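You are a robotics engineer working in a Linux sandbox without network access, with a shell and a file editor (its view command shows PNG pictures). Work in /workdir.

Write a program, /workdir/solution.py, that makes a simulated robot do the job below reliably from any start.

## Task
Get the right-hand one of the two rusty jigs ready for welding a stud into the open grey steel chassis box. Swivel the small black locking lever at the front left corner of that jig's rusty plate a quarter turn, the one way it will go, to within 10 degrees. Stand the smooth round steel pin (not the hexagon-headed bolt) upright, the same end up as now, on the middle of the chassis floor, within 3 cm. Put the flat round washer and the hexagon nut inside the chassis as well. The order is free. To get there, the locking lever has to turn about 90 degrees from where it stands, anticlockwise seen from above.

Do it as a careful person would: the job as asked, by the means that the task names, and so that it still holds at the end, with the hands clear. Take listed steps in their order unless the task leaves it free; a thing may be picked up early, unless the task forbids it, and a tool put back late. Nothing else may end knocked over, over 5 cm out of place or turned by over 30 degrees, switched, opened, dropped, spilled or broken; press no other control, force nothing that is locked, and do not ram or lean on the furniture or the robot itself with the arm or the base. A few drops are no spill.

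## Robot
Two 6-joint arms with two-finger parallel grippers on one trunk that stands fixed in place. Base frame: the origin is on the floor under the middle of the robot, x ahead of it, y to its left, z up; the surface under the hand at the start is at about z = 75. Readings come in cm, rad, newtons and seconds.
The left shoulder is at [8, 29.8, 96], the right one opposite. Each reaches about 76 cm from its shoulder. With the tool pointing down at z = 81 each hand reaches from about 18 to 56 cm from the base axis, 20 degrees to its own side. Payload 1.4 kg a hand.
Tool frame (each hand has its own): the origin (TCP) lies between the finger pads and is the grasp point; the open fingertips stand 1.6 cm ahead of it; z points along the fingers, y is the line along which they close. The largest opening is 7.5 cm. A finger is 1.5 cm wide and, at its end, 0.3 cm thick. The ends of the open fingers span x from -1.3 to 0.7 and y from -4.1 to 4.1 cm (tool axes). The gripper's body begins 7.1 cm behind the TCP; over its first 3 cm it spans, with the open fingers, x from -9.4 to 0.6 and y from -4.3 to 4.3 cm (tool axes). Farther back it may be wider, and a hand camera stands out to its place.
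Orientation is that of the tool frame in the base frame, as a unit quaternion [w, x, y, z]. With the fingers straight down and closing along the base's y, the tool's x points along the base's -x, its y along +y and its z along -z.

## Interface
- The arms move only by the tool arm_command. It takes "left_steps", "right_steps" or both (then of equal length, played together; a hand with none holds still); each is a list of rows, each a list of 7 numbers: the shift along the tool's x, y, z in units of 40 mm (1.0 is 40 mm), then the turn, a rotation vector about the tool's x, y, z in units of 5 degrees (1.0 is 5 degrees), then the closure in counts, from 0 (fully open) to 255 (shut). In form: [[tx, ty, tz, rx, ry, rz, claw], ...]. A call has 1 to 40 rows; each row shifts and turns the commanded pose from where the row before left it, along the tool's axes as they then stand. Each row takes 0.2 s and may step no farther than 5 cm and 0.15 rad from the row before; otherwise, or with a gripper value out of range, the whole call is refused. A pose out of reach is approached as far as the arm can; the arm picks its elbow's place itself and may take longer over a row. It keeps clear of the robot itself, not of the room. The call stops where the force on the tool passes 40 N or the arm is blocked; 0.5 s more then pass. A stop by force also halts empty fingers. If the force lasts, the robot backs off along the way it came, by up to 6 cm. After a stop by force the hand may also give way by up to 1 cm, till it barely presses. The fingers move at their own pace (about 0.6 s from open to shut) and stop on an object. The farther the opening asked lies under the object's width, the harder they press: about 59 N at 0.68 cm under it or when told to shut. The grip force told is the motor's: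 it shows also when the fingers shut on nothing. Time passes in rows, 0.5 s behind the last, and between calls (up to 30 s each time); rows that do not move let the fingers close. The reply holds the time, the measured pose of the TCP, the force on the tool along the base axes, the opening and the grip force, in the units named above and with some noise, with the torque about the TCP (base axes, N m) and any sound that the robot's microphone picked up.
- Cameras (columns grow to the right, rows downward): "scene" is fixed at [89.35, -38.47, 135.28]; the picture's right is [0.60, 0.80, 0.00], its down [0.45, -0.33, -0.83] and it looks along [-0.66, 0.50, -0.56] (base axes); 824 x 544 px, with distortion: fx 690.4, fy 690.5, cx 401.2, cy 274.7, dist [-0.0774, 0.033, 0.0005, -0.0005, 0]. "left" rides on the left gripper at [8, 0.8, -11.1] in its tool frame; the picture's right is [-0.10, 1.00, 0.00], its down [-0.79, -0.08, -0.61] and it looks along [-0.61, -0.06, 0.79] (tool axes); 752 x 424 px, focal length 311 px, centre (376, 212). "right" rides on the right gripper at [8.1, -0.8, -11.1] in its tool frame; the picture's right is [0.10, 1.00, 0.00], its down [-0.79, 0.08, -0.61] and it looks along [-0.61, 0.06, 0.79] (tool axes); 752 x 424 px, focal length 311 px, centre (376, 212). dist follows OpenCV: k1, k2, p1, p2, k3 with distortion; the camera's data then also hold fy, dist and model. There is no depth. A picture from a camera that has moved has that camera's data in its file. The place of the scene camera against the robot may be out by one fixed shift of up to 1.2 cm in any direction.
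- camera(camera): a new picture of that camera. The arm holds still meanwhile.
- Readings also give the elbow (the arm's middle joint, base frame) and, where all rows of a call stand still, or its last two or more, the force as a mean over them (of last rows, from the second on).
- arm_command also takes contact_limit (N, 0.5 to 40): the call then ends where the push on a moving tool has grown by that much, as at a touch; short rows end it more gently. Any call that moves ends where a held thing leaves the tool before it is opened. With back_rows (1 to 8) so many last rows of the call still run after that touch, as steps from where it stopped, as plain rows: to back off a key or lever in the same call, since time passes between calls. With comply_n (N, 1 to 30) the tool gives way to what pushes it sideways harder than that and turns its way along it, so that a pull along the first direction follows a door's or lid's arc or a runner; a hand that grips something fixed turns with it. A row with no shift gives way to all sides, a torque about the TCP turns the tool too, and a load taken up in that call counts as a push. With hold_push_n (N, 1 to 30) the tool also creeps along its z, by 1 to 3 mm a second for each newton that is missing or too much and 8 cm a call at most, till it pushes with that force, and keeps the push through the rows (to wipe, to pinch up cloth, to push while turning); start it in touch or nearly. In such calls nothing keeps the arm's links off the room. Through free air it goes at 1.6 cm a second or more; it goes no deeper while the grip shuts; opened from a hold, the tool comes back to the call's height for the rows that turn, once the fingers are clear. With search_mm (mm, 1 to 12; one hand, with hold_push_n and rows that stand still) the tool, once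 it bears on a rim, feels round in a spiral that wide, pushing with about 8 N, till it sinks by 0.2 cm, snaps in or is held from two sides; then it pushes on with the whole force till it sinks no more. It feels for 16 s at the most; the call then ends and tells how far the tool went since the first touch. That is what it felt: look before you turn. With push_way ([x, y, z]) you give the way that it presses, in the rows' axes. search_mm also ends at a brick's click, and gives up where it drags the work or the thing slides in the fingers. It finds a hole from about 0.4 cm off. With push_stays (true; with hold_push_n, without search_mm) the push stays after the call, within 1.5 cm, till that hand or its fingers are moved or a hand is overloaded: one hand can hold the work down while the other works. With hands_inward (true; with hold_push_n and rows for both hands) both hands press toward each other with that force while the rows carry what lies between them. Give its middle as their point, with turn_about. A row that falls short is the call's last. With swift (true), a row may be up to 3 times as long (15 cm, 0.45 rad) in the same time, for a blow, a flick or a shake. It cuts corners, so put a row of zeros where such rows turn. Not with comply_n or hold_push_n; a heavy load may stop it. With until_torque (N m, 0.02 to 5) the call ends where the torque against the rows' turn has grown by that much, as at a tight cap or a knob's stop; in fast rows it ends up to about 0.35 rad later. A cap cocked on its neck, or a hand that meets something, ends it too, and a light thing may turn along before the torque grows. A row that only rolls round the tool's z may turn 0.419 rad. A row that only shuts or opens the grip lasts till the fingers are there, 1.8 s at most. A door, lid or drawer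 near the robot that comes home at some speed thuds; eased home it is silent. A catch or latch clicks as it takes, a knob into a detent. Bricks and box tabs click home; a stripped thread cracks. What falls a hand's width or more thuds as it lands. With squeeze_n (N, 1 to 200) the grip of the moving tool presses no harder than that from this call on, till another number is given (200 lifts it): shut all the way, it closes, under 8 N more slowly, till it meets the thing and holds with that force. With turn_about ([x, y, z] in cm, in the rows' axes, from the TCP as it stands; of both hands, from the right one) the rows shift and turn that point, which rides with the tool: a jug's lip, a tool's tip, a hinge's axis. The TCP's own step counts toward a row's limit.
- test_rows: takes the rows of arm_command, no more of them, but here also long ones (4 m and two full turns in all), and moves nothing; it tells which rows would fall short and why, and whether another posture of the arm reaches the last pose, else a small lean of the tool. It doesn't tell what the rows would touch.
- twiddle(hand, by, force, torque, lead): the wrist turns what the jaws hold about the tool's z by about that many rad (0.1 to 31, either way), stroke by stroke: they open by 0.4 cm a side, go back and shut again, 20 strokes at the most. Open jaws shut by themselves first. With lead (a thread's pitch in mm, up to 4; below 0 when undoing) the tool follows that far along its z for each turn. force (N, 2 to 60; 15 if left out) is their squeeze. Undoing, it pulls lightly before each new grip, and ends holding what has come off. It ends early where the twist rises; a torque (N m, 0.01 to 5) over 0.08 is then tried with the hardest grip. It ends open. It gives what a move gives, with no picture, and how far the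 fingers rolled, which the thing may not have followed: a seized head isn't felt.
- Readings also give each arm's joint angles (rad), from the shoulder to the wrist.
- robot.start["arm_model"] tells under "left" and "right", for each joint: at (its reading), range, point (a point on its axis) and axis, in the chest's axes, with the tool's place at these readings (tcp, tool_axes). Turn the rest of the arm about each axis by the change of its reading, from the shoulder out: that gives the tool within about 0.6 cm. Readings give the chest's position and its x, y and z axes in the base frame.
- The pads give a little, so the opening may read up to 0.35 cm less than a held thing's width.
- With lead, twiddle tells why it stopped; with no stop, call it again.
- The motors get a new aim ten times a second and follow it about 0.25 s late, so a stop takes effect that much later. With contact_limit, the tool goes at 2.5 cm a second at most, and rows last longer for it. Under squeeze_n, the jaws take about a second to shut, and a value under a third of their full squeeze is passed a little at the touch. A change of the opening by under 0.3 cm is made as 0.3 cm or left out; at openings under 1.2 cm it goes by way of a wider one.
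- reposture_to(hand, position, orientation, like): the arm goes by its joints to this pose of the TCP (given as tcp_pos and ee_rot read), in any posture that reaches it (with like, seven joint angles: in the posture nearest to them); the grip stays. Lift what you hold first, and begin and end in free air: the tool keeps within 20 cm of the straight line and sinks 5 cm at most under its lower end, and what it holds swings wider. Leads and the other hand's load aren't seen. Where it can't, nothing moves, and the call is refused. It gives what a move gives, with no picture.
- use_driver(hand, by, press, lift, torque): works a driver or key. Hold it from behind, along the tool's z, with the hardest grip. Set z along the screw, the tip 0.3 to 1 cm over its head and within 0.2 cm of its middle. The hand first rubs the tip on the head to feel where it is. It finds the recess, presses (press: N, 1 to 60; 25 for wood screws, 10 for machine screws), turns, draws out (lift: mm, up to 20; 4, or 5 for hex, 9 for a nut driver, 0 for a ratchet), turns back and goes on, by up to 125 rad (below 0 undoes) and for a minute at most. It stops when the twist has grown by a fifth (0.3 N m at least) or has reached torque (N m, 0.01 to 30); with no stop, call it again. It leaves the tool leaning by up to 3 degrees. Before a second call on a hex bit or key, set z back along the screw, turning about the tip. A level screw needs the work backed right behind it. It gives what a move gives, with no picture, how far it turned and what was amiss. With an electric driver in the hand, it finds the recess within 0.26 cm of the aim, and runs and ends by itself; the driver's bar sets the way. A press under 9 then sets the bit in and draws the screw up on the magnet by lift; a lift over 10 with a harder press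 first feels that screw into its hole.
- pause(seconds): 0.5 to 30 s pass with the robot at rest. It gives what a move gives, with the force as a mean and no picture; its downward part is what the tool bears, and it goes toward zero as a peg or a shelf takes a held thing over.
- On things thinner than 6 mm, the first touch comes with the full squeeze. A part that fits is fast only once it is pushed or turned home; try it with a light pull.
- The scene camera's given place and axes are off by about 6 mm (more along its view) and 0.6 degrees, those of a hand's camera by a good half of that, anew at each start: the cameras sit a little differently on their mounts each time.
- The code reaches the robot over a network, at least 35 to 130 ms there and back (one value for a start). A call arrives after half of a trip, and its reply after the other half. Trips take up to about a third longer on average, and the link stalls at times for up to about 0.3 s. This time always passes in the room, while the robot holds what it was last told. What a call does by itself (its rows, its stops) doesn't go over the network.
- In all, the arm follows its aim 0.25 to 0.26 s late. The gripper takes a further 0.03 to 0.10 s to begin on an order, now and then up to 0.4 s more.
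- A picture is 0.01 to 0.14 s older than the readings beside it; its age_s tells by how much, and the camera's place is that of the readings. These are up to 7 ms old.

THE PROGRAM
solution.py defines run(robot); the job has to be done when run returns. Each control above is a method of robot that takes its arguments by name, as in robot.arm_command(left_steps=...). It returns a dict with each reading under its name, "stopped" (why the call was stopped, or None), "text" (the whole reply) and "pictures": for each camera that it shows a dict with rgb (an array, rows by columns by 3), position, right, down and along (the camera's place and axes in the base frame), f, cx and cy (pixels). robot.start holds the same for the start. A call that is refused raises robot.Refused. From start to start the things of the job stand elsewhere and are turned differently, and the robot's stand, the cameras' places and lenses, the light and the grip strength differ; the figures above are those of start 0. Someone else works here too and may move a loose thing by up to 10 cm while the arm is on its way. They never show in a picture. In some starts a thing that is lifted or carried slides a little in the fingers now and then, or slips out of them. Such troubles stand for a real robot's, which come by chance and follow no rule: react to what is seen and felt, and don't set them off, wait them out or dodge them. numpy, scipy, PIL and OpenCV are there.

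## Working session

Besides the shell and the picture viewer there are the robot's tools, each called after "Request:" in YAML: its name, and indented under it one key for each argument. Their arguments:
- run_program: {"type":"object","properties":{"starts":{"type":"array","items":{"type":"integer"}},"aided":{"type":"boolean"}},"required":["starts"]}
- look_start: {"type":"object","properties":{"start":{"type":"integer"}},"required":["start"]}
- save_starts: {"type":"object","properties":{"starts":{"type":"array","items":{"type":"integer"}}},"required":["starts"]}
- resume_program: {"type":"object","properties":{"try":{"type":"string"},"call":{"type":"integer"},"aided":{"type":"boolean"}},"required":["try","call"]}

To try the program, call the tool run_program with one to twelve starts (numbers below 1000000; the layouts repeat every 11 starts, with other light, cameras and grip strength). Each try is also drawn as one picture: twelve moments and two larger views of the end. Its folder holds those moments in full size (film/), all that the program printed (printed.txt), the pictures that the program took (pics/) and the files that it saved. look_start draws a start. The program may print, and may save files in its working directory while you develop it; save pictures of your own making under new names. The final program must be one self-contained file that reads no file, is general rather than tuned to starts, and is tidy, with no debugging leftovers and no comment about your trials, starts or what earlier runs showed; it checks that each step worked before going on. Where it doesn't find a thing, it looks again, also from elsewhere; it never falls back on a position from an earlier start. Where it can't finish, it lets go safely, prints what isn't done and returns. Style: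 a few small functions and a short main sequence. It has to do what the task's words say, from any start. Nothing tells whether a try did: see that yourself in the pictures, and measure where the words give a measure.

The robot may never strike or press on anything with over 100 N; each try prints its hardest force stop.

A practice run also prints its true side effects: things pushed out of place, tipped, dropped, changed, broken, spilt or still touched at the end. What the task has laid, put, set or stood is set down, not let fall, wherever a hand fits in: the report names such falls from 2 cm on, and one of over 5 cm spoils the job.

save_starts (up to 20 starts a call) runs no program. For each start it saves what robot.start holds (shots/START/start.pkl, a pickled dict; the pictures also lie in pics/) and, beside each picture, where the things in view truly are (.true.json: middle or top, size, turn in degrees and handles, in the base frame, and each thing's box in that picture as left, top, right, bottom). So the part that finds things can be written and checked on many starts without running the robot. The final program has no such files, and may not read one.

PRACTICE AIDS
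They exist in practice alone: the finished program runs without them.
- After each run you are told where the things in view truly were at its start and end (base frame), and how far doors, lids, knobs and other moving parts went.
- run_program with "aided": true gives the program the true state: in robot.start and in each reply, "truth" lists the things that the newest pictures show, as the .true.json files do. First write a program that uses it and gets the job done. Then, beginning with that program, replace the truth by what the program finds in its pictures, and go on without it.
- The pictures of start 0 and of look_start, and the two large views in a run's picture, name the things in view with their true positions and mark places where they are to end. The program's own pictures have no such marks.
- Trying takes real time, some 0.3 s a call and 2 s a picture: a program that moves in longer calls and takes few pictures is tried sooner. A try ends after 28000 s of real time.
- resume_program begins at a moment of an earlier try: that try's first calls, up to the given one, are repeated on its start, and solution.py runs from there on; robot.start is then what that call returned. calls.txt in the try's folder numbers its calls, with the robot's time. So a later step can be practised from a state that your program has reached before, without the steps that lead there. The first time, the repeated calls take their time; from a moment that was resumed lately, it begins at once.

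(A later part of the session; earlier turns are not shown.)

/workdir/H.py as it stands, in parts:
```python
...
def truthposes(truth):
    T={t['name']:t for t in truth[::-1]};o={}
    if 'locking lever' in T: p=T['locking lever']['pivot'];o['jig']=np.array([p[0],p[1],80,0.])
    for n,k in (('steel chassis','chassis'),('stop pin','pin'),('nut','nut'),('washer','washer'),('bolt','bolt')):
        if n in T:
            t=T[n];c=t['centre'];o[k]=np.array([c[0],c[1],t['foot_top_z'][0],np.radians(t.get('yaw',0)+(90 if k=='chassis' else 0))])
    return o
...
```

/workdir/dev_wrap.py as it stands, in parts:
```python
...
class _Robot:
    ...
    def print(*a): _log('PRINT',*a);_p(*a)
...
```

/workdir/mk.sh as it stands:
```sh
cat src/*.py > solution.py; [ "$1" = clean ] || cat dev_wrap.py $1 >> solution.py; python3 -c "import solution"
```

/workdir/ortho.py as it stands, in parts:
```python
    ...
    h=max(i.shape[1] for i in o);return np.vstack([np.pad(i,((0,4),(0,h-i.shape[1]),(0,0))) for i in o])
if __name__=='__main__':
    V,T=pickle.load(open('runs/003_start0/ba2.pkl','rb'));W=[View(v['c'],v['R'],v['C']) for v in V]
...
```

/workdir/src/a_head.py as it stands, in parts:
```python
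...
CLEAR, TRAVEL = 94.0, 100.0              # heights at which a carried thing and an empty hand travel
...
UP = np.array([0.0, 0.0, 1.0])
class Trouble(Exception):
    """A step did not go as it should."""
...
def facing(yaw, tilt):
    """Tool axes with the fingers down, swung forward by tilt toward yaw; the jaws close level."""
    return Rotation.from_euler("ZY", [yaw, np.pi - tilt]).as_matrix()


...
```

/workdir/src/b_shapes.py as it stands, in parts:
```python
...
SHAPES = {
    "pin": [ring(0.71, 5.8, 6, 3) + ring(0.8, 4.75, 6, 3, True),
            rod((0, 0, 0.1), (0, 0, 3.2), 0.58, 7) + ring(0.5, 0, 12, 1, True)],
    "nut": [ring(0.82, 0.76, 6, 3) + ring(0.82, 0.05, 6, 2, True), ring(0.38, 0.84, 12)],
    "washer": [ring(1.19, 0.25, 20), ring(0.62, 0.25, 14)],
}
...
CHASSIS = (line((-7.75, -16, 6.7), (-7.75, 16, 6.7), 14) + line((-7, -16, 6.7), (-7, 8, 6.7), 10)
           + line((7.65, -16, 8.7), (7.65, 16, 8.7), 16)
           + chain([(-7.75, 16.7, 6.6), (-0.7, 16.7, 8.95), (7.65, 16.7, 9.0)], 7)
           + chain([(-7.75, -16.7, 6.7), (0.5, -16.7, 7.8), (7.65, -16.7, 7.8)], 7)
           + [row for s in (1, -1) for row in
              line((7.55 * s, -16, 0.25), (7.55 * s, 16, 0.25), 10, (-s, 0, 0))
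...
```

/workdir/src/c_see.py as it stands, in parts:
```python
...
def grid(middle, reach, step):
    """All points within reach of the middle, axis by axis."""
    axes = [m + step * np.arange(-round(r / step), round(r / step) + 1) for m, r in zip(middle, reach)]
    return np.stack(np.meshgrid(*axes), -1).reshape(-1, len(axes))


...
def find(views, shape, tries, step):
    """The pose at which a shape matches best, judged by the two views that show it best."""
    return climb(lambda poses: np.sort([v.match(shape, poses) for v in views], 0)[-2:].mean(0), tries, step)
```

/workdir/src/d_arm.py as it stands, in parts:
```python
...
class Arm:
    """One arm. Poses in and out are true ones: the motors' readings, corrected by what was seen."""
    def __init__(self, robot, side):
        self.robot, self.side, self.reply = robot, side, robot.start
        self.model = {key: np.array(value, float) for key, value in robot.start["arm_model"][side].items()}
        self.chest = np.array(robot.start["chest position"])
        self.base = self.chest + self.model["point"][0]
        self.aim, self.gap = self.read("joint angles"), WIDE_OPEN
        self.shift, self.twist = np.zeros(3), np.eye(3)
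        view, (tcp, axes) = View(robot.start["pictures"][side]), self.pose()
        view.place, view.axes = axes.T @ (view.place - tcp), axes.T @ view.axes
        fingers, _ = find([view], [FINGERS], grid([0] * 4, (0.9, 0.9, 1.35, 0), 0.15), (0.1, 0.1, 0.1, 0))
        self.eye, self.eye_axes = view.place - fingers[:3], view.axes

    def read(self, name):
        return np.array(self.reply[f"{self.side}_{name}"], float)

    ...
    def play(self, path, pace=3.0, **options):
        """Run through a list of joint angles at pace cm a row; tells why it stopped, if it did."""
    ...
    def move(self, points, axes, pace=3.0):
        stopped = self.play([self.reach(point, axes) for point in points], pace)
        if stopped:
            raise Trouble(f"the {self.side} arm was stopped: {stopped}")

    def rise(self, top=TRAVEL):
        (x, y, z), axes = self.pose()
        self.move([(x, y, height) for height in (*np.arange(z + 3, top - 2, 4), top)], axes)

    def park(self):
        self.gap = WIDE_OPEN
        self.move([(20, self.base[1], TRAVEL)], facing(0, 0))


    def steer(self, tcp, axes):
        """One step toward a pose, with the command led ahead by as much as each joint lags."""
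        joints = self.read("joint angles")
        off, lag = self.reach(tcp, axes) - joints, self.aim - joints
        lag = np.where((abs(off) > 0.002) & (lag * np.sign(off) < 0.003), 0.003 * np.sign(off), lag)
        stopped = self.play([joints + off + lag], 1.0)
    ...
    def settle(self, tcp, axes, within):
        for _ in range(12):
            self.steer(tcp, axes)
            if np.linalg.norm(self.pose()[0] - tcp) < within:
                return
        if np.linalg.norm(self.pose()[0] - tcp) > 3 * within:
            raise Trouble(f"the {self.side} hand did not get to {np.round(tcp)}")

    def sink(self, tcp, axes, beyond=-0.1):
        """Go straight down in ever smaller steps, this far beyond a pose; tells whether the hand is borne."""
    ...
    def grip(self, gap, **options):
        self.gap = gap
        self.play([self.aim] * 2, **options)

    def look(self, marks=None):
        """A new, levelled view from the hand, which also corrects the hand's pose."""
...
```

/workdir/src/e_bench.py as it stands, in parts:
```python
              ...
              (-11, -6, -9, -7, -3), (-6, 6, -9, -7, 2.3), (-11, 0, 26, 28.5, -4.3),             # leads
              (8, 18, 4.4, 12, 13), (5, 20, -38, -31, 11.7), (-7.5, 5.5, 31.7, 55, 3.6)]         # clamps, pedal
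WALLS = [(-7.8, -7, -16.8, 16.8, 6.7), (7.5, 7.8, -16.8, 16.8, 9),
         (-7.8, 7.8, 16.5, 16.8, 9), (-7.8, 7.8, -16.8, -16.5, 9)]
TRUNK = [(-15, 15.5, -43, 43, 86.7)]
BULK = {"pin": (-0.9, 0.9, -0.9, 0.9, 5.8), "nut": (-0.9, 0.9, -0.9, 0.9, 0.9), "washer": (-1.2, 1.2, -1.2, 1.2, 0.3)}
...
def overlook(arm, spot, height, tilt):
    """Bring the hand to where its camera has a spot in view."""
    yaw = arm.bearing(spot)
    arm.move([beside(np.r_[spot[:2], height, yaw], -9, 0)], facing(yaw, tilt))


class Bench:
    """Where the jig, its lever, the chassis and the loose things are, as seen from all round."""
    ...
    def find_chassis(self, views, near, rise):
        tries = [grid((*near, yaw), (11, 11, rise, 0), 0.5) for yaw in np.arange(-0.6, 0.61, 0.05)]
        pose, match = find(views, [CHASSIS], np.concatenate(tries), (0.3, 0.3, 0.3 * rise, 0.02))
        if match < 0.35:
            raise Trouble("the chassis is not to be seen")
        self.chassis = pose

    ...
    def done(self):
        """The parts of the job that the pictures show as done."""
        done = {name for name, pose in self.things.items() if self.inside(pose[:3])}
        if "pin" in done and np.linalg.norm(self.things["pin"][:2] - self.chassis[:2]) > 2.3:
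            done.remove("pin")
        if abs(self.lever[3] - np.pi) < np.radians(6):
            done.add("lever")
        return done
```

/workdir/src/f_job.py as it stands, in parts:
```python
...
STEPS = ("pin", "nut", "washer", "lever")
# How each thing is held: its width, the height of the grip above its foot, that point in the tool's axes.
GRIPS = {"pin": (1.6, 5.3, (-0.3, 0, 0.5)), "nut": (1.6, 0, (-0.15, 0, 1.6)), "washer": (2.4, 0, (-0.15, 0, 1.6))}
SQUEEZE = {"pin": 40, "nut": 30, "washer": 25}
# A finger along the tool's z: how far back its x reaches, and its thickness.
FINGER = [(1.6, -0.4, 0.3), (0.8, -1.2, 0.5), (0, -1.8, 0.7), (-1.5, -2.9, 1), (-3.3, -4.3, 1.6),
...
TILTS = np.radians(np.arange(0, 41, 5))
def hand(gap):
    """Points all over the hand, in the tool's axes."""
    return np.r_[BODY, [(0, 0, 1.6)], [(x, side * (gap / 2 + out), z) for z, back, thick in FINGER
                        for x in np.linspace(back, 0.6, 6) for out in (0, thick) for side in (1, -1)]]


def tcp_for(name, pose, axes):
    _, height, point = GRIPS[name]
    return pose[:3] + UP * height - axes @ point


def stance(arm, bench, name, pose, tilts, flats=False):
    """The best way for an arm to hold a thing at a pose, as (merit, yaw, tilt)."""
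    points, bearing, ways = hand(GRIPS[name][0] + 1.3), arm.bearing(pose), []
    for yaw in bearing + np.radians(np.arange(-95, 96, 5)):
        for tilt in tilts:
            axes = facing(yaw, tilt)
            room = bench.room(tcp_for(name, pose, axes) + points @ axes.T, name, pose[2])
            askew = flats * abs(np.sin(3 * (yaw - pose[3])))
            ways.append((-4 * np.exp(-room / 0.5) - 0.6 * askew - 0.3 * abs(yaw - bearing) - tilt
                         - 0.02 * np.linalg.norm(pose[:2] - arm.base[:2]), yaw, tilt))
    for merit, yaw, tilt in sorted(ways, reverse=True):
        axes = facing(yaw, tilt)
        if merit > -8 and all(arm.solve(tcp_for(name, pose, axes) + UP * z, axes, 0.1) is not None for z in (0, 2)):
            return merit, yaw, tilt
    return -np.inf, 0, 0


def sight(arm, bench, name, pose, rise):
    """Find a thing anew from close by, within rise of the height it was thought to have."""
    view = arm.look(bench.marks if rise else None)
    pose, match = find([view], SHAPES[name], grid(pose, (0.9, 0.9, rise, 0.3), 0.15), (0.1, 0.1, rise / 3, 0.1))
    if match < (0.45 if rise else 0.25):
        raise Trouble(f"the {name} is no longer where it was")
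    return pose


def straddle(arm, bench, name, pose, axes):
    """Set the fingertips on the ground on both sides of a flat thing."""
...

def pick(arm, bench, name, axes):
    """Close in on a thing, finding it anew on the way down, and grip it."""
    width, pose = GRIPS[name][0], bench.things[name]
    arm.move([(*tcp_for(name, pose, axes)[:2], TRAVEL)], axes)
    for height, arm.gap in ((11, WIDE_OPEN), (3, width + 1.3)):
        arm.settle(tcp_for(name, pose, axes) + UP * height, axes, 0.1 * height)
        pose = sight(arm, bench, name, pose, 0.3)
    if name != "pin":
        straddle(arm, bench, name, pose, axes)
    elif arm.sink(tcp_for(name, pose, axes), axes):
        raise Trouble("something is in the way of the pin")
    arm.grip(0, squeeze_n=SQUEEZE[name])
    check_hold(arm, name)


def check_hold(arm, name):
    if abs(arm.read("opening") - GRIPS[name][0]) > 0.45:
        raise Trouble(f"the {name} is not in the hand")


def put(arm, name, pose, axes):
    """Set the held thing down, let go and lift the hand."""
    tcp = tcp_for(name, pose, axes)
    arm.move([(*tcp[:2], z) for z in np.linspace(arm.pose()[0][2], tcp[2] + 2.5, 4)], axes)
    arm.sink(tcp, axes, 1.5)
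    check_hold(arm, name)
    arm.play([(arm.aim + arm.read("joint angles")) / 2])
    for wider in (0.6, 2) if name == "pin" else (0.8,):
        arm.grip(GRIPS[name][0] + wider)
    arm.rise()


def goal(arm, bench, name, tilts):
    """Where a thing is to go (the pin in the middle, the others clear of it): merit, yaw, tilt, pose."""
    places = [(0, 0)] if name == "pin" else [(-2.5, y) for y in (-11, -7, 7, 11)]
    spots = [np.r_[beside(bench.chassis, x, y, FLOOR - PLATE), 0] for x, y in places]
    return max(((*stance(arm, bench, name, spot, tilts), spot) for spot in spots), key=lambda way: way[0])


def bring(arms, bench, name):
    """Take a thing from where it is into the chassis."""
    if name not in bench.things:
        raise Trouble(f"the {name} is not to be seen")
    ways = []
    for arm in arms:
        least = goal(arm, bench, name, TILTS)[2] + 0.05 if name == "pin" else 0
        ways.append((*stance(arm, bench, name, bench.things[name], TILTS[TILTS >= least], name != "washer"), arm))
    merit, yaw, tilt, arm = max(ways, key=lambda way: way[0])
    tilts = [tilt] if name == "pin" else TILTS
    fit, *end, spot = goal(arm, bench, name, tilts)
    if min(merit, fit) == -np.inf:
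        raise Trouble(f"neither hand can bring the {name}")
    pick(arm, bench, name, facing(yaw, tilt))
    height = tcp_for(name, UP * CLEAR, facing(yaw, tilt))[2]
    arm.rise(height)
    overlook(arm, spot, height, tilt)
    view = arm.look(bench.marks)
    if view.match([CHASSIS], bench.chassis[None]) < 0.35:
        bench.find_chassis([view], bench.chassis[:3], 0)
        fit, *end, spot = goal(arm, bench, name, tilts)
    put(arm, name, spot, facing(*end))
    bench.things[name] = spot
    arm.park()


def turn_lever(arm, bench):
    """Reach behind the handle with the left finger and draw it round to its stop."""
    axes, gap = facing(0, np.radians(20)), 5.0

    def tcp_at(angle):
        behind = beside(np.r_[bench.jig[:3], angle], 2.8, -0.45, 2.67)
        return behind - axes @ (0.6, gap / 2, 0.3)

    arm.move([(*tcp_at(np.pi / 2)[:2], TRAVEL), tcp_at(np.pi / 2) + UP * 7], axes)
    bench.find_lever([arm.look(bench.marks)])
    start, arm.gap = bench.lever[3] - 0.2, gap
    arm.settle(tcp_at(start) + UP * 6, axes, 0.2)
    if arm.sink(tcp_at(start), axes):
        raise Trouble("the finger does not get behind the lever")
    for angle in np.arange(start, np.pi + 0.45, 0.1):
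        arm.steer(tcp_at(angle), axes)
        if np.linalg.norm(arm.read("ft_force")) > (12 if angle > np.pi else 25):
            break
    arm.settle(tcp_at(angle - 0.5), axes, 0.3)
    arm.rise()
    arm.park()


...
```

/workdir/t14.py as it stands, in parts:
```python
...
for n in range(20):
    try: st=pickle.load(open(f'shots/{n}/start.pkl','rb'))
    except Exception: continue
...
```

Request:
resume_program:
  try: "008_start2"
  call: 112
  aided: true

```text
start 2: the program ran to its end; ended at 256 s after 7 calls; force stops 0; side effects: washer was dropped, not set down; washer was let fall 15 cm into its place; picture: runs/013_start2/film.png
truly, at the start (base frame, cm): locking lever middle [34.8, 13.1, 82.6], turned to 0.0 degrees (shut 0.0, open 90.0); stop pin middle [28.5, -8.9, 77.9], turned -62.0 degrees; steel chassis middle [49.5, -1.5, 84.6], turned -90.0 degrees; washer middle [39.1, 31.0, 75.1], turned 103.0 degrees; nut middle [27.4, -2.9, 75.4], turned 147.0 degrees; right swing clamp arm middle [47.6, -22.4, 90.5], turned to 0.0 degrees (shut 0.0, open 90.0); right swing clamp rod middle [51.6, -22.4, 87.3], slid to 0.0 (shut 0.0, open 1.2); air tube offcut middle [44.2, -38.8, 75.3], turned -90.0 degrees; start box lead middle [26.5, -31.0, 74.4]; steel strip middle [55.4, -36.7, 75.1], turned -72.0 degrees; red start button middle [51.1, -49.2, 82.8], slid to -0.0 (shut 0.0, open 0.4); bolt middle [28.0, -15.7, 75.9], turned -90.0 degrees; start button box middle [50.4, -48.5, 78.9], turned -48.0 degrees; left swing clamp arm middle [48.5, 20.0, 91.7], turned to 0.0 degrees (shut 0.0, open 90.0); left swing clamp rod middle [46.2, 20.0, 87.5], slid to 0.0 (shut 0.0, open 3.0); hammer middle [47.8, -72.0, 76.5],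 turned -105.0 degrees
truly, at the end (base frame, cm): locking lever middle [34.8, 13.1, 82.6], turned to 0.0 degrees (shut 0.0, open 90.0); stop pin middle [49.6, -1.3, 83.1], turned -36.0 degrees; steel chassis middle [49.5, -1.5, 84.6], turned -90.0 degrees; washer middle [39.2, 30.7, 75.1], turned -157.0 degrees; nut middle [47.3, -8.5, 80.6], turned 63.0 degrees; left swing clamp arm middle [48.5, 20.0, 91.7], turned to 0.0 degrees (shut 0.0, open 90.0); left swing clamp rod middle [46.2, 20.0, 87.5], slid to 0.0 (shut 0.0, open 3.0); start box lead middle [26.5, -31.0, 74.4]; foot switch middle [33.6, 54.6, 79.3], turned -90.0 degrees; bolt middle [28.0, -15.7, 75.9], turned -90.0 degrees; right swing clamp arm middle [47.6, -22.4, 90.5], turned to 0.0 degrees (shut 0.0, open 90.0); pedal lead middle [25.6, 38.9, 66.1]; used test coupon middle [31.2, -58.0, 116.1], turned -90.0 degrees; right swing clamp rod middle [51.6, -22.4, 87.3], slid to 0.0 (shut 0.0, open 1.2); air tube offcut middle [44.2, -38.8, 75.3], turned -90.0 degrees; red start button middle [51.1, -49.2, 82.8], slid to -0.0 (shut 0.0, open 0.4)
truly, parts that move: locking lever turns from 0 (shut) to 90 (open) degrees: 0 at the start, 0 to 0 on the way, 0 at the end; right swing clamp arm turns from 0 (shut) to 90 (open) degrees: 0 at the start, 0 to 0 on the way, 0 at the end; right swing clamp rod slides from 0 (shut) to 12 (open) mm: 0 at the start, 0 to 0 on the way, 0 at the end; red start button slides from 0 (shut) to 4 (open) mm: -0 at the start, -0 to -0 on the way, -0 at the end; left swing clamp arm turns from 0 (shut) to 90 (open) degrees: 0 at the start, 0 to 0 on the way, 0 at the end; left swing clamp rod slides from 0 (shut) to 30 (open) mm: 0 at the start, 0 to 0 on the way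, 0 at the end
225.4 0.1 0.0
230.4 0.1 0.1
None
235.4 0.1 0.1
240.5 0.1 0.0
None
245.5 0.1 0.1
250.5 0.1 0.0
None
```

```bash
cd /workdir && cat > solution.py <<'E'
def run(robot):
    r=robot.arm_command(left_steps=[[0,0,0,0,0,0,255]]*2,squeeze_n=200)
    for i in range(40):
        r=robot.arm_command(left_steps=[[0,0,.45*(-1 if i%2==0 else 1),0,0,0,255]]*(10 if i==0 else 7))
        if i%8==0 or r['stopped']:
            c=robot.camera(camera='left');w=[t for t in c['truth'] if t['name']=='washer']
            print(r['time'],r['left_tcp_pos'],r['left_opening'],r['left_finger_force'],w and (w[0]['centre'],w[0]['tilt']),r['stopped'])
        if r['stopped']: break
E
```

```text
(no output)
```

Request:
resume_program:
  try: "006_start6"
  call: 66
  aided: true

```text
start 6: the program ran to its end; ended at 206 s after 46 calls; force stops 0; side effects: washer is still touched; picture: runs/014_start6/film.png
truly, at the start (base frame, cm): locking lever middle [34.8, 13.1, 82.6], turned to 0.0 degrees (shut 0.0, open 90.0); stop pin middle [28.0, 14.7, 77.9], turned 160.0 degrees; steel chassis middle [49.5, -1.5, 84.6], turned -90.0 degrees; washer middle [25.7, 28.7, 75.1], turned 54.0 degrees; nut middle [27.1, 19.8, 75.4], turned 113.0 degrees; right swing clamp arm middle [47.6, -22.4, 90.5], turned to 0.0 degrees (shut 0.0, open 90.0); right swing clamp rod middle [51.6, -22.4, 87.3], slid to 0.0 (shut 0.0, open 1.2); air tube offcut middle [44.2, -38.8, 75.3], turned -90.0 degrees; start box lead middle [26.5, -31.0, 74.4]; steel strip middle [55.4, -36.7, 75.1], turned -72.0 degrees; red start button middle [51.1, -49.2, 82.8], slid to -0.0 (shut 0.0, open 0.4); left swing clamp arm middle [48.5, 20.0, 91.7], turned to 0.0 degrees (shut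 0.0, open 90.0); left swing clamp rod middle [46.2, 20.0, 87.5], slid to 0.0 (shut 0.0, open 3.0); start button box middle [50.4, -48.5, 78.9], turned -48.0 degrees; bolt middle [28.0, 1.0, 75.9], turned -90.0 degrees; hammer middle [47.8, -72.0, 76.5], turned -105.0 degrees
truly, at the end (base frame, cm): locking lever middle [34.8, 13.1, 82.6], turned to 0.0 degrees (shut 0.0, open 90.0); stop pin middle [28.0, 14.7, 77.9], turned 160.0 degrees; steel chassis middle [49.5, -1.5, 84.6], turned -90.0 degrees; washer middle [25.9, 29.1, 80.6], turned 51.0 degrees; nut middle [27.1, 19.8, 75.4], turned 113.0 degrees; pedal lead middle [25.6, 38.9, 66.1]; left swing clamp rod middle [46.2, 20.0, 87.5], slid to 0.0 (shut 0.0, open 3.0); left swing clamp arm middle [48.5, 20.0, 91.7], turned to 0.0 degrees (shut 0.0, open 90.0); start box lead middle [26.5, -31.0, 74.4]; foot switch middle [33.6, 54.6, 79.3], turned -90.0 degrees; bolt middle [28.0, 1.0, 75.9], turned -90.0 degrees; earth lead middle [25.9, 4.1, 67.6]; right swing clamp arm middle [47.6, -22.4, 90.5], turned to 0.0 degrees (shut 0.0, open 90.0); right swing clamp rod middle [51.6, -22.4, 87.3], slid to 0.0 (shut 0.0, open 1.2); air tube offcut middle [44.2, -38.8, 75.3], turned -90.0 degrees; rear jig near clamp rod middle [52.9, 52.1, 88.3], slid to 0.0 (shut 0.0, open 2.5)
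truly, parts that move: locking lever turns from 0 (shut) to 90 (open) degrees: 0 at the start, 0 to 0 on the way, 0 at the end; right swing clamp arm turns from 0 (shut) to 90 (open) degrees: 0 at the start, 0 to 0 on the way, 0 at the end; right swing clamp rod slides from 0 (shut) to 12 (open) mm: 0 at the start, 0 to 0 on the way, 0 at the end; red start button slides from 0 (shut) to 4 (open) mm: -0 at the start, -0 to -0 on the way, -0 at the end; left swing clamp arm turns from 0 (shut) to 90 (open) degrees: 0 at the start, 0 to 0 on the way, 0 at the end; left swing clamp rod slides from 0 (shut) to 30 (open) mm: 0 at the start, 0 to 0 on the way, 0 at the end; rear jig near clamp rod slides from 0 (shut) to 25 (open) mm: 0 at the start, 0 to 0 on the way, 0 at the end; rear jig near clamp arm turns from 0 (shut) to 90 (open) degrees: 0 at the start, 0 to 0 on the way, 0 at the end
129.1 [26.18, 29.41, 93.82] 2.22 54.5 ([26.4, 29.3, 92.5], 1) None
144.9 [25.97, 29.38, 94.0] 2.22 54.8 ([26.2, 29.3, 92.6], 1) None
160.8 [26.04, 29.28, 93.8] 2.22 54.6 ([26.2, 29.2, 92.4], 1) None
176.6 [26.11, 29.26, 93.8] 2.22 54.1 ([26.3, 29.2, 92.5], 1) None
192.5 [26.06, 29.32, 93.81] 2.22 54.8 ([26.3, 29.3, 92.5], 1) None
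```

```bash
cd /workdir && grep -n "HANDLE" runs/008_start10/log.txt; awk '$1>=146 && $1<=176' runs/008_start0/log.txt | grep -E "steer|lever|sink" | cut -c1-150 | tail -42; for s in 0 2 3 4 6 8 10 1 7; do echo $s $(grep "TRUTH locking" runs/008_start$s/log.txt | tail -1) $(grep "find HANDLE" runs/008_start$s/log.txt | tail -1); done
```

```text
29: 23 find HANDLE [29.85  7.28 80.    1.59] 0.71 [0.64 0.6  0.73 0.69 0.29 0.01 0.41]
97: 75 find HANDLE [29.91  7.42 80.    1.58] 0.67 [0.55 0.62 0.64 0.7  0.26 0.01 0.46]
132:102 find HANDLE [30.    7.5  80.    1.59] 0.66 [0.6  0.42 0.71 0.61 0.29 0.01 0.48]
190:145 find HANDLE [30.   7.5 80.   1.6] 0.7 
256:205 find HANDLE [30.18  7.66 80.    3.03] 0.78 [0.46 0.4  0.32 0.39 0.81 0.01 0.75]
262:207 find HANDLE [30.18  7.66 80.    3.03] 0.54 
146   steer [32.13 10.84 83.16] off [ 0.9  -0.04  0.61] [-0.2 -2.   0.2] F [ 1.9  6.1 -1.3]
147   steer [32.03 10.57 83.16] off [0.9  0.16 0.48] [ 0.6 -2.4  0.4] F [4.6 5.6 4.1]
148   steer [31.96 10.29 83.16] off [-0.28  0.18 -0.02] [1.  0.5 0. ] F [5.3 4.8 2.1]
149   steer [31.92 10.01 83.16] off [-1.17 -0.25 -0.56] [-0.3  2.7 -0.1] F [0.1 5.4 2.4]
150   steer [31.91  9.73 83.16] off [-0.27  0.29 -0.28] [0.6 0.7 0.2] F [ 0.3 -0.2 -0.8]
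151   steer [31.93  9.45 83.16] off [-0.19  0.42 -0.17] [0.8 0.3 0.2] F [-2.3  3.8 -0.7]
152   steer [31.98  9.17 83.16] off [-0.18  0.64 -0.14] [1.5 0.1 0.2] F [-2.2  5.6 -0.8]
153   steer [32.03 10.57 83.16] off [-0.12 -0.48 -0.09] [-1.1  0.2 -0.2] F [ 0.9 -2.8 -0.8]
154   steer [32.03 10.57 83.16] off [-0.09  0.03 -0.12] [ 0.2 -0.   0.1] F [ 1.  -1.1 -1.3]
164 TRUTH locking lever {'centre': [34.0, 12.3, 82.6], 'now': 89.5}
0 164 TRUTH locking lever {'centre': [34.0, 12.3, 82.6], 'now': 89.5} 179 find HANDLE [34.19 12.3 80. 3.12] 0.63 [0.5 0.36 0.29 0.3 0.44 0.01 0.76]
2 205 TRUTH locking lever {'centre': [34.0, 12.3, 82.6], 'now': 90.0} 220 find HANDLE [34.49 12.67 80. 3.13] 0.76 [0.52 0.49 0.31 0.3 0.83 0.01 0.7 ]
3 187 TRUTH locking lever {'centre': [34.0, 7.3, 82.6], 'now': 90.0} 202 find HANDLE [34.74 7.04 80. 3.14] 0.63 [0.45 0.33 0.01 0.28 0.63 0.01 0.63]
4 180 TRUTH locking lever {'centre': [34.0, 7.3, 82.6], 'now': 89.9} 195 find HANDLE [34.55 7.58 80. 3.13] 0.69 [0.52 0.41 0.34 0.3 0.77 0.01 0.6 ]
6 184 TRUTH locking lever {'centre': [34.0, 12.3, 82.6], 'now': 90.0} 199 find HANDLE [34.82 11.86 80. 3.13] 0.84 [0.49 0.34 0.25 0.28 0.93 0.01 0.75]
8 182 TRUTH locking lever {'centre': [34.0, 12.3, 82.6], 'now': 90.0} 225 find HANDLE [34.59 12.71 80. 3.14] 0.78 [0.48 0.17 0.29 0.32 0.8 0.01 0.76]
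10 230 TRUTH locking lever {'centre': [29.0, 7.4, 82.6], 'now': 84.8} 207 find HANDLE [30.18 7.66 80. 3.03] 0.54
1 180 TRUTH locking lever {'centre': [34.0, 7.4, 82.6], 'now': 86.6} 203 find HANDLE [34. 7.22 80. 3.09] 0.76 [0.58 0.47 0.37 0.42 0.8 0.01 0.72]
7 188 TRUTH locking lever {'centre': [34.0, 7.4, 82.6], 'now': 85.3} 211 find HANDLE [34.66 8.09 80. 3.06] 0.8 [0.58 0.49 0.22 0.34 0.82 0.01 0.78]
```

```bash
cd /workdir && awk '$1>=120 && $1<=152' runs/008_start0/log.txt | grep -E "steer|lever|sink|HANDLE|look" | cut -c1-150; awk '$1>=145 && $1<=180' runs/008_start10/log.txt | grep -E "steer|lever|sink|HANDLE|look" | cut -c1-150
```

```text
121 look left tcp [35.11 12.6  90.31] shift [-0.23  0.63 -0.29] twist [-2.41  0.81  1.87]
121 find HANDLE [34.29 12.26 80.    1.61] 0.72 
122   steer [35.64 12.45 89.16] off [-0.16  0.01 -0.33] [0.4 0.3 0. ] F [-5.3  3.2 -1.5]
123   steer [35.64 12.45 89.16] off [-0.05 -0.   -0.14] [0.3 0.2 0.1] F [ 0.2 -0.9 -1.6]
124   steer [35.64 12.45 86.67] off [0.14 0.01 0.29] [-0.6 -0.5  0.2] F [-1.  -0.9  2. ]
125   steer [35.64 12.45 85.44] off [-0.22 -0.1  -0.28] [ 0.1  0.3 -0.2] F [-1.3  1.2  1.2]
126   steer [35.64 12.45 84.36] off [-0.08 -0.04  0.08] [-0.   0.1 -0.1] F [-0.5  0.4  2.1]
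127   steer [35.64 12.45 83.93] off [-0.03 -0.04 -0.03] [-0.2 -0.1  0. ] F [ 0.  -0.2  1.9]
128   steer [35.64 12.45 83.6 ] off [-0.13  0.07 -0.2 ] [0.3 0.5 0.1] F [-0.6  0.4  1. ]
129   steer [35.64 12.45 83.2 ] off [ 0.08 -0.08  0.11] [ 0.  -0.3 -0.3] F [ 0.  -0.2  1. ]
130   steer [35.64 12.45 83.11] off [-0.04 -0.03  0.05] [-0.1 -0.2  0.1] F [ 0.1 -0.1  1.4]
130 sink False
131   steer [35.64 12.45 83.16] off [-0.04 -0.01 -0.  ] [-0.1 -0.2  0.1] F [0.7 0.4 1. ]
132   steer [35.36 12.53 83.16] off [-0.02  0.07 -0.15] [ 0.1  0.3 -0. ] F [ 2.4 -1.9 -0.5]
133   steer [35.08 12.57 83.16] off [ 0.15 -0.07 -0.  ] [-0.1 -0.2  0.2] F [ 4.2 -1.2 -1. ]
134   steer [34.8  12.59 83.16] off [ 0.36 -0.13  0.11] [-0.2 -0.9  0.2] F [ 4.6 -1.6 -1.3]
135   steer [34.52 12.59 83.16] off [ 0.56 -0.17  0.21] [-0.4 -1.6  0.1] F [ 5.8 -1.4 -1.9]
136   steer [34.24 12.55 83.16] off [ 0.59 -0.14  0.24] [-0.4 -1.7  0.1] F [ 3.4  1.  -3.4]
137   steer [33.96 12.48 83.16] off [ 0.67 -0.12  0.3 ] [ 0.3 -1.7  0. ] F [ 7.2 -1.2 -0.6]
138   steer [33.69 12.39 83.16] off [ 0.77 -0.07  0.42] [ 0.  -1.5  0.5] F [ 5.5  0.1 -0.3]
139   steer [33.44 12.27 83.16] off [0.62 0.04 0.41] [-0.1 -1.4  0.4] F [ 8.7 -1.6  0.1]
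140   steer [33.19 12.13 83.16] off [0.29 0.03 0.32] [ 0.2 -0.9 -0.1] F [7.7 0.3 2.5]
141   steer [32.96 11.96 83.16] off [-1.25  0.23 -0.21] [ 0.3  2.7 -0.3] F [2.3 1.  3.3]
142   steer [32.75 11.77 83.16] off [-1.44  0.46 -0.91] [1.6 2.6 0.4] F [-3.4  3.2  0.1]
143   steer [32.56 11.56 83.16] off [-0.43  0.63 -0.53] [1.9 0.9 0.5] F [-4.4  3.1 -3. ]
144   steer [32.39 11.34 83.16] off [-0.06  0.73 -0.19] [1.6 0.3 0.4] F [ 1.4  2.7 -3.5]
145   steer [32.25 11.09 83.16] off [ 0.72 -0.04  0.41] [-0.4 -1.8  0.3] F [ 1.8  3.3 -1.6]
146   steer [32.13 10.84 83.16] off [ 0.9  -0.04  0.61] [-0.2 -2.   0.2] F [ 1.9  6.1 -1.3]
147   steer [32.03 10.57 83.16] off [0.9  0.16 0.48] [ 0.6 -2.4  0.4] F [4.6 5.6 4.1]
148   steer [31.96 10.29 83.16] off [-0.28  0.18 -0.02] [1.  0.5 0. ] F [5.3 4.8 2.1]
149   steer [31.92 10.01 83.16] off [-1.17 -0.25 -0.56] [-0.3  2.7 -0.1] F [0.1 5.4 2.4]
150   steer [31.91  9.73 83.16] off [-0.27  0.29 -0.28] [0.6 0.7 0.2] F [ 0.3 -0.2 -0.8]
151   steer [31.93  9.45 83.16] off [-0.19  0.42 -0.17] [0.8 0.3 0.2] F [-2.3  3.8 -0.7]
152   steer [31.98  9.17 83.16] off [-0.18  0.64 -0.14] [1.5 0.1 0.2] F [-2.2  5.6 -0.8]
145 look left tcp [30.55  7.91 89.94] shift [ 0.31  0.74 -0.24] twist [-1.38  0.58  0.7 ]
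145 find HANDLE [30.   7.5 80.   1.6] 0.7 
146   steer [31.37  7.69 89.16] off [-0.09  0.15 -0.13] [ 0.6 -0.3  0.1] F [-2.1  0.4  0.7]
147   steer [31.37  7.69 89.16] off [-0.01  0.09 -0.15] [-0.   0.1  0. ] F [-2.4  1.8  0.1]
148   steer [31.37  7.69 86.67] off [-0.2   0.15 -0.16] [0.1 0.2 0.2] F [ 0.  -0.6  1.3]
149   steer [31.37  7.69 85.17] off [-0.14  0.16 -0.23] [0.3 0.6 0.4] F [-0.4 -0.4  1.8]
150   steer [31.37  7.69 84.22] off [ 0.04  0.18 -0.05] [ 0.2 -0.1  0.3] F [-1.3  0.2  1.9]
151   steer [31.37  7.69 83.77] off [-0.22  0.2  -0.25] [ 0.6  0.4 -0.1] F [-1.3  1.5  1.9]
152   steer [31.37  7.69 83.31] off [-0.1   0.1  -0.17] [ 0.3 -0.  -0.3] F [-0.6 -0.1  1.2]
152 sink False
153   steer [31.37  7.69 83.16] off [-0.17  0.09 -0.14] [0.1 0.1 0.1] F [-3.1  4.7  0.3]
154   steer [31.1   7.77 83.16] off [-0.21  0.05 -0.3 ] [ 0.4  0.3 -0.2] F [ 2.9 -1.3  1.4]
155   steer [30.82  7.82 83.16] off [ 0.05  0.   -0.26] [ 0.  -0.  -0.1] F [ 3.8 -2.1 -1. ]
156   steer [30.54  7.84 83.16] off [ 0.28  0.03 -0.05] [ 0.3 -0.8  0.5] F [ 3.7 -2.6 -1.9]
157   steer [30.25  7.83 83.16] off [0.39 0.02 0.1 ] [-0.1 -1.   0.5] F [ 5.6 -3.2 -2.2]
158   steer [29.97  7.8  83.16] off [ 0.57 -0.01  0.17] [ 0.  -1.2  0.5] F [ 6.2 -1.6 -1.1]
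159   steer [29.7   7.74 83.16] off [0.51 0.02 0.22] [ 0.1 -1.6  0. ] F [ 6.9 -0.4 -1.6]
160   steer [29.43  7.65 83.16] off [0.53 0.12 0.17] [ 0.2 -1.1  0.2] F [4.4 3.1 1.4]
161   steer [29.17  7.53 83.16] off [0.06 0.1  0.13] [ 0.8 -0.3 -0.3] F [5.9 0.  2.4]
162   steer [28.92  7.39 83.16] off [0.41 0.09 0.14] [ 0.2 -1.   0.1] F [4.7 1.8 3.7]
163   steer [28.69  7.22 83.16] off [ 0.19 -0.01  0.04] [-0.1 -0.7  0.4] F [6.9 1.1 3.8]
164   steer [28.48  7.04 83.16] off [ 0.02 -0.04  0.03] [-0.  -0.4  0.1] F [3.1 5.8 2.5]
165   steer [28.29  6.83 83.16] off [0.04 0.02 0.04] [-0.1 -0.1  0.1] F [2.8 5.2 1.5]
166   steer [28.12  6.6  83.16] off [ 0.24  0.32 -0.07] [ 2.  -1.8  0.6] F [0.  4.  1.3]
167   steer [27.97  6.36 83.16] off [ 0.41  0.59 -0.07] [ 1.2 -1.   0.9] F [0.1 3.1 0.2]
168   steer [27.85  6.1  83.16] off [ 0.48  0.77 -0.09] [ 1.1 -0.6  0.8] F [2.3 5.7 0.2]
169   steer [27.75  5.84 83.16] off [-0.11  0.36 -0.04] [ 1.3  0.2 -0.1] F [ 1.6  6.2 -0.3]
170   steer [27.68  5.56 83.16] off [-0.16  0.46 -0.03] [ 0.9  0.4 -0.3] F [2.2 5.9 0.1]
171   steer [27.64  5.28 83.16] off [-0.33  0.3  -0.07] [ 0.8  0.7 -0.2] F [0.4 9.5 2. ]
172   steer [27.62  5.   83.16] off [-0.48  0.29 -0.22] [ 0.5  1.4 -0. ] F [-0.2  7.1  1.6]
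173   steer [27.64  4.72 83.16] off [-0.37  0.6  -0.4 ] [ 2.  -0.1  0.4] F [-1.   5.2  1.7]
174   steer [27.68  4.44 83.16] off [-0.16  0.84 -0.49] [ 2.   0.4 -0.1] F [-3.1  3.6  1.4]
175   steer [27.75  5.84 83.16] off [-0.13 -0.42 -0.38] [-0.9 -0.2 -0. ] F [-0.1 -2.8  1. ]
176   steer [27.75  5.84 83.16] off [ 0.1   0.32 -0.19] [ 0.3 -0.   0.3] F [-1.6 -0.7 -1.6]
177   steer [27.75  5.84 83.16] off [-0.08  0.04 -0.04] [ 0.1 -0.1  0.1] F [-0.8  3.  -1.2]
```

```bash
cd /workdir && python3 - <<'E'
import re
def sub(f,a,b):
    s=open(f).read();assert s.count(a)==1,(f,a,s.count(a));open(f,'w').write(s.replace(a,b))
f='src/f_job.py'
sub(f,'''GRIPS = {"pin": (1.6, 5.3, (-0.3, 0, 0.5)), "nut": (1.6, 0, (-0.15, 0, 1.6)), "washer": (2.4, 0, (-0.15, 0, 1.6))}
SQUEEZE = {"pin": 40, "nut": 30, "washer": 25}
''','''GRIPS = {"pin": (1.6, 5.3, (-0.3, 0, 0.3)),
         "nut": (1.6, 0, (-0.15, 0, 1.6)),
         "washer": (2.4, 0, (-0.15, 0, 1.6))}
''')
sub(f,'''            ways.append((-4 * np.exp(-room / 0.5) - 0.6 * askew - 0.3 * abs(yaw - bearing) - tilt
                         - 0.02''','''            failed = sum(np.exp(-(((np.r_[pose[:2], yaw] - way) / (2, 2, 0.4)) ** 2).sum()) for way in arm.tried)
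            ways.append((-4 * np.exp(-room / 0.5) - 0.6 * askew - 0.3 * abs(yaw - bearing) - tilt - failed
                         - 0.02''')
sub(f,'''    pose, match = find([view], SHAPES[name], grid(pose, (0.9, 0.9, rise, 0.3), 0.15), (0.1, 0.1, rise / 3, 0.1))
    if match < (0.45 if rise else 0.25):''','''    tries = grid(pose, (0.9 + 2 * rise, 0.9 + 2 * rise, rise, 0.3), 0.15)
    pose, match = find([view], SHAPES[name], tries, (0.1, 0.1, rise / 3, 0.1))
    if match < (0.4 if rise else 0.25):''')
s=open(f).read()
a=s.index('def pick(');b=s.index('def goal(')
s=s[:a]+'''def pick(arm, bench, name, axes):
    """Close in on a thing, finding it anew on the way down, and grip it."""
    pose = bench.things[name]
    x, y, _ = tcp_for(name, pose, axes)
    arm.move([(x, y, TRAVEL), (x, y, CLEAR)], axes)
    arm.look(bench.marks)
    arm.grip(GRIPS[name][0] + 1.3)
    for height in (5, 2.2) if name == "pin" else (9, 3):
        arm.settle(tcp_for(name, pose, axes) + UP * height, axes, 0.1 * height)
        pose = bench.things[name] = sight(arm, bench, name, pose, 0.3)
    if name != "pin":
        straddle(arm, bench, name, pose, axes)
    elif arm.sink(tcp_for(name, pose, axes), axes):
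        raise Trouble("something is in the way of the pin")
    arm.grip(0, squeeze_n=25)
    arm.grip(0, squeeze_n=200)
    if not holds(arm, name):
        raise Trouble(f"the fingers missed the {name}")


def holds(arm, name):
    return arm.gap == 0 and abs(arm.read("opening") - GRIPS[name][0]) < 0.45


def lift(arm, name):
    arm.rise(tcp_for(name, UP * CLEAR, arm.pose()[1])[2])


def put(arm, name, pose, axes):
    """Set the held thing down, let go and lift the hand."""
    tcp = tcp_for(name, pose, axes)
    arm.move([(*tcp[:2], z) for z in np.linspace(arm.pose()[0][2], tcp[2] + 2.5, 4)], axes)
    if not arm.sink(tcp, axes, 2):
        raise Trouble(f"there is no ground under the {name}")
    if not holds(arm, name):
        raise Trouble(f"the {name} has left the hand")
    arm.play([(arm.aim + arm.read("joint angles")) / 2])
    for wider in (0.6, 2) if name == "pin" else (0.8,):
        arm.grip(GRIPS[name][0] + wider)
    arm.rise()


'''+s[b:]
a=s.index('    pick(arm, bench, name, facing(yaw, tilt))');b=s.index('def turn_lever')
s=s[:a]+'''    arm.tried.append(np.r_[bench.things[name][:2], yaw])
    pick(arm, bench, name, facing(yaw, tilt))
    try:
        lift(arm, name)
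        overlook(arm, spot, arm.pose()[0][2], tilt)
        view = arm.look(bench.marks)
        if view.match([CHASSIS], bench.chassis[None]) < 0.35:
            bench.find_chassis([view], bench.chassis[:3], 0)
            fit, *end, spot = goal(arm, bench, name, tilts)
        put(arm, name, spot, facing(*end))
    finally:
        if holds(arm, name):
            lift(arm, name)
            put(arm, name, bench.things[name], facing(yaw, tilt))
    bench.things[name] = spot
    arm.park()


'''+s[b:]
a=s.index('def run(robot)')
s=s[:a]+'''def run(robot):
    arms = [Arm(robot, "left"), Arm(robot, "right")]
    undone, finished, setbacks = STEPS, set(), []
    for rounds_left in range(9, -1, -1):
        name = None
        try:
            for arm in arms:
                arm.withdraw()
            bench = Bench(robot, arms, sidestep=5 * np.sin(2.1 * rounds_left))
            undone = [name for name in STEPS if name not in finished & bench.done()]
            if not (undone and rounds_left):
                break
            for name in sorted(undone, key=lambda name: setbacks.count(name) // 3):
                turn_lever(arms[0], bench) if name == "lever" else bring(arms, bench, name)
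                finished.add(name)
        except (Trouble, robot.Refused) as trouble:
            print(trouble)
            setbacks.append(name)
    print("Not done: " + ", ".join(undone) if undone else "The jig is ready.")


'''
s=s.replace('2.1 * rounds_left','1.4 * rounds_left')
s=s.replace('axes, gap = facing(0, np.radians(20)), 5.0','axes, gap = facing(*np.radians([10, 20])), 5.0')
open(f,'w').write(s)
f='src/d_arm.py'
sub(f,'''facing(0, 0))


    def steer''','''facing(0, 0))

    def withdraw(self):
        self.grip(max(self.gap, self.read("opening") + 0.6) if self.gap < 3 else self.gap)
        self.rise()
        self.park()

    def steer''')
sub(f,'''        self.shift, self.twist = np.zeros(3), np.eye(3)
''','''        self.shift, self.twist = np.zeros(3), np.eye(3)
        self.tried = []  # x, y and yaw of each grasp begun
''')
f='src/e_bench.py'
sub(f,'TRUNK = [(-15, 15.5, -43, 43, 86.7)]','TRUNK = [(-15, 16.2, -43, 43, 87.4)]')
sub(f,'(8, 18, 4.4, 12, 13), (5, 20','(8.1, 15, 4.4, 11, 7), (9.8, 18, 6.2, 9.2, 13), (5, 20')
sub(f,'np.radians(6)','np.radians(7)')
E
cat > t16.py <<'E'
from H import *
import json
class R: pass
def setup(n):
    st=pickle.load(open(f'shots/{n}/start.pkl','rb'));r=R();r.start=st
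    tr=[]
    for f in glob.glob(f'shots/{n}/pics/*.true.json'):
        d=json.load(open(f));tr+=d if isinstance(d,list) else d['things']
    tr=[t for t in tr if t.get('centre',[0,0])[1]>-60]
    T=truthposes(tr);arms=[Arm(r,s) for s in('left','right')]
    b=Bench.__new__(Bench);b.jig=T['jig'];b.chassis=T['chassis'];b.lever=b.jig+(0,0,0,np.pi/2);b.things={k:T[k] for k in SHAPES if k in T}
    return arms,b,T
if __name__=='__main__':
  for n in (0,1,2,3,4,6,7,8,9,10):
    arms,b,T=setup(n)
    if n==9: b.things.setdefault('pin',np.array([20.3,0,75,0]))
    print(n,'jig',b.jig[:2],'bolt',(T['bolt']-b.jig)[:2] if 'bolt' in T else None)
    for name in ('pin','nut','washer'):
        if name not in b.things: continue
        o=[];t0=time.time()
        for arm in arms:
            g=goal(arm,b,name,TILTS)
            least=g[2]+.05 if name=='pin' else 0
            m,y,t=stance(arm,b,name,b.things[name],TILTS[TILTS>=least],name!='washer');ax=facing(y,t)
            room=b.room(tcp_for(name,b.things[name],ax)+hand(GRIPS[name][0]+1.3)@ax.T,name,75)
            o.append('%s m%.1f y%.0f t%.0f room %.1f ask %.0f put(%.1f %.0f %.0f)'%(arm.side[0],m,np.degrees(y),np.degrees(t),room,(np.degrees(y-b.things[name][3])+30)%60-30,g[0],*np.degrees(g[1:3])))
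        print(' ',name,(b.things[name]-b.jig)[:2],*o)
        b.things[name]=g[3]
E
python3 t16.py; grep -E "TRUTH" runs/008_start9/log.txt | head -8
```

```text
0 jig [34.8 12.3] bolt [ -6.8 -18.5]
  pin [-5.8 -3.1] l m-1.5 y-57 t30 room 1.4 ask -0 put(-1.4 -36 20) r m-1.8 y65 t20 room 1.1 ask 2 put(-1.3 33 15)
  nut [-8.3  9. ] l m-1.1 y-68 t15 room 1.9 ask -1 put(-1.4 -1 10) r m-1.8 y63 t15 room 2.0 ask 10 put(-1.4 3 10)
  washer [-5.9 22.8] l m-1.0 y-82 t0 room 2.1 ask -22 put(-1.4 -1 10) r m-inf y0 t0 room 0.8 ask 0 put(-1.8 6 15)
1 jig [34.8  7.3] bolt [ -6.8 -26.6]
  pin [ -3.6 -11.4] l m-3.7 y-89 t30 room 0.5 ask 25 put(-1.6 -40 25) r m-3.0 y66 t40 room 0.5 ask -0 put(-1.2 28 10)
  nut [ -8.8 -20.1] l m-1.3 y-115 t0 room 1.7 ask 0 put(-1.5 -1 10) r m-0.8 y66 t5 room 2.1 ask 1 put(-1.3 2 10)
  washer [-1.3 20.3] l m-1.2 y85 t5 room 2.0 ask 8 put(-1.5 -1 10) r m-2.5 y74 t35 room 0.9 ask -3 put(-1.5 2 10)
2 jig [34.8 12.3] bolt [ -6.8 -28. ]
  pin [ -6.3 -21.2] l m-1.5 y-60 t25 room 1.7 ask 2 put(-1.4 -36 20) r m-1.5 y58 t30 room 1.3 ask 0 put(-1.3 33 15)
  nut [ -7.4 -15.2] l m-1.3 y-97 t0 room 1.5 ask -4 put(-1.4 -1 10) r m-1.2 y87 t15 room 2.0 ask -0 put(-1.4 3 10)
  washer [ 4.3 18.7] l m-2.2 y92 t0 room 0.7 ask -11 put(-1.4 -1 10) r m-inf y0 t0 room -0.6 ask 17 put(-1.8 6 15)
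3 jig [34.8  7.3] bolt [ -6.8 -19.1]
  pin [ -2.7 -12.3] l m-5.1 y-28 t30 room 0.1 ask -23 put(-1.6 -40 25) r m-2.4 y-1 t15 room 0.7 ask 4 put(-1.2 28 10)
  nut [-7.3  3.4] l m-1.2 y-87 t0 room 1.2 ask -1 put(-1.5 -1 10) r m-1.3 y92 t0 room 1.6 ask -2 put(-1.3 2 10)
  washer [-7.7 15.8] l m-0.8 y-53 t5 room 1.9 ask 14 put(-1.5 -1 10) r m-1.5 y68 t20 room 2.4 ask 15 put(-1.5 2 10)
4 jig [34.8  7.3] bolt [ -6.8 -21.8]
  pin [ -3.3 -24.4] l m-inf y0 t0 room 0.4 ask -7 put(-1.6 -40 25) r m-2.3 y12 t15 room 0.6 ask 5 put(-1.2 28 10)
  nut [-9.6  7.4] l m-1.1 y-63 t5 room 1.1 ask -0 put(-1.5 -1 10) r m-1.2 y62 t0 room 2.1 ask 5 put(-1.3 2 10)
  washer [-5.5 11.6] l m-1.3 y-5 t5 room 1.0 ask 25 put(-1.5 -1 10) r m-2.5 y45 t15 room 0.7 ask 15 put(-1.5 2 10)
6 jig [34.8 12.3] bolt [ -6.8 -11.3]
  pin [-6.8  2.4] l m-1.3 y-80 t25 room 2.1 ask 0 put(-1.4 -36 20) r m-1.7 y99 t20 room 1.6 ask -1 put(-1.3 33 15)
  nut [-7.7  7.5] l m-1.1 y54 t5 room 1.8 ask 1 put(-1.4 -1 10) r m-1.7 y62 t15 room 2.3 ask 9 put(-1.4 3 10)
  washer [-9.1 16.4] l m-0.8 y61 t0 room 2.5 ask 7 put(-1.4 -1 10) r m-1.8 y76 t30 room 3.5 ask 22 put(-1.8 6 15)
7 jig [34.8  7.3] bolt [ -6.8 -20.5]
  pin [ -2.2 -19.2] l m-inf y0 t0 room 0.3 ask 25 put(-1.7 -36 30) r m-4.3 y-6 t25 room 0.2 ask 19 put(-1.4 28 20)
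  nut [-5.3 -2.3] l m-3.1 y-57 t40 room 0.7 ask -24 put(-1.6 16 10) r m-2.3 y151 t0 room 0.8 ask 4 put(-1.3 21 10)
  washer [-8.3 17.9] l m-0.7 y-53 t0 room 2.2 ask 7 put(-1.6 16 10) r m-1.6 y70 t25 room 2.7 ask 10 put(-1.6 21 15)
8 jig [34.8 12.3] bolt [ -6.8 -15.2]
  pin [-5.3  7.2] l m-1.5 y-99 t25 room 1.6 ask -1 put(-1.4 -36 20) r m-1.7 y80 t20 room 1.7 ask -2 put(-1.3 33 15)
  nut [-9.1 11.6] l m-0.9 y-97 t0 room 3.7 ask 1 put(-1.4 -1 10) r m-1.6 y80 t20 room 3.7 ask -2 put(-1.4 3 10)
  washer [ 3.  21.4] l m-0.8 y7 t0 room 1.6 ask -8 put(-1.4 -1 10) r m-inf y0 t0 room 1.7 ask -15 put(-1.8 6 15)
9 jig [29.8  2.3] bolt [ -6.8 -21.7]
  pin [ -9.5 -16.1] l m-3.5 y-122 t40 room 0.7 ask 24 put(-1.6 -47 25) r m-1.9 y4 t10 room 1.1 ask 30 put(-1.0 26 5)
  nut [-5.   9.7] l m-2.9 y-89 t5 room 0.4 ask -11 put(-1.5 1 10) r m-3.0 y91 t0 room 0.4 ask -11 put(-1.1 3 10)
  washer [ 2.7 22.8] l m-0.6 y-10 t0 room 2.3 ask 30 put(-1.5 1 10) r m-2.0 y59 t30 room 1.4 ask -21 put(-1.3 0 10)
10 jig [29.8  7.3] bolt [ -6.8 -13.9]
  pin [-5.4 -3.6] l m-1.5 y-75 t20 room 1.3 ask -2 put(-1.3 -43 15) r m-1.4 y106 t5 room 1.4 ask -1 put(-1.0 31 0)
  nut [-7.   7.6] l m-1.4 y-92 t0 room 1.5 ask 17 put(-1.4 1 10) r m-1.3 y74 t0 room 1.4 ask 3 put(-1.2 -0 10)
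  washer [-5.3 21.8] l m-0.7 y-68 t0 room 2.3 ask 29 put(-1.4 1 10) r m-1.9 y83 t30 room 2.1 ask -0 put(-1.4 0 10)
  8 TRUTH stop pin {'centre': [20.3, -13.8, 77.9], 'size': [1.9, 1.6, 5.8], 'yaw': 94.0, 'tilt': 0, 'foot_top_z': [75.0, 80.8]}
  8 TRUTH nut {'centre': [24.8, 12.0, 75.4], 'size': [1.9, 1.6, 0.8], 'yaw': -18.0, 'tilt': 0, 'foot_top_z': [75.0, 75.8]}
  8 TRUTH washer {'centre': [32.5, 25.1, 75.1], 'size': [2.4, 2.4, 0.3], 'yaw': 140.0, 'tilt': 0, 'foot_top_z': [75.0, 75.3]}
  8 TRUTH locking lever {'centre': [29.8, 3.1, 82.6], 'now': 0.0}
  8 TRUTH steel chassis {'centre': [44.5, -11.5, 84.6], 'size': [33.5, 15.5, 9.2], 'yaw': -90.0, 'tilt': 0, 'foot_top_z': [80.0, 89.2]}
  8 TRUTH bolt {'centre': [23.0, -19.4, 75.9], 'size': [5.8, 2.0, 1.7], 'yaw': -90.0, 'tilt': 0, 'foot_top_z': [75.0, 76.7]}
 89 TRUTH nut {'centre': [22.9, 19.5, 75.4], 'size': [1.9, 1.6, 0.8], 'yaw': -28.0, 'tilt': 0, 'foot_top_z': [75.0, 75.8]}
```

```bash
cd /workdir && sed -i 's/(-0.3, 0, 0.3))/(-0.35, 0, 0.5))/' src/f_job.py && sh mk.sh
```

```text
(no output)
```

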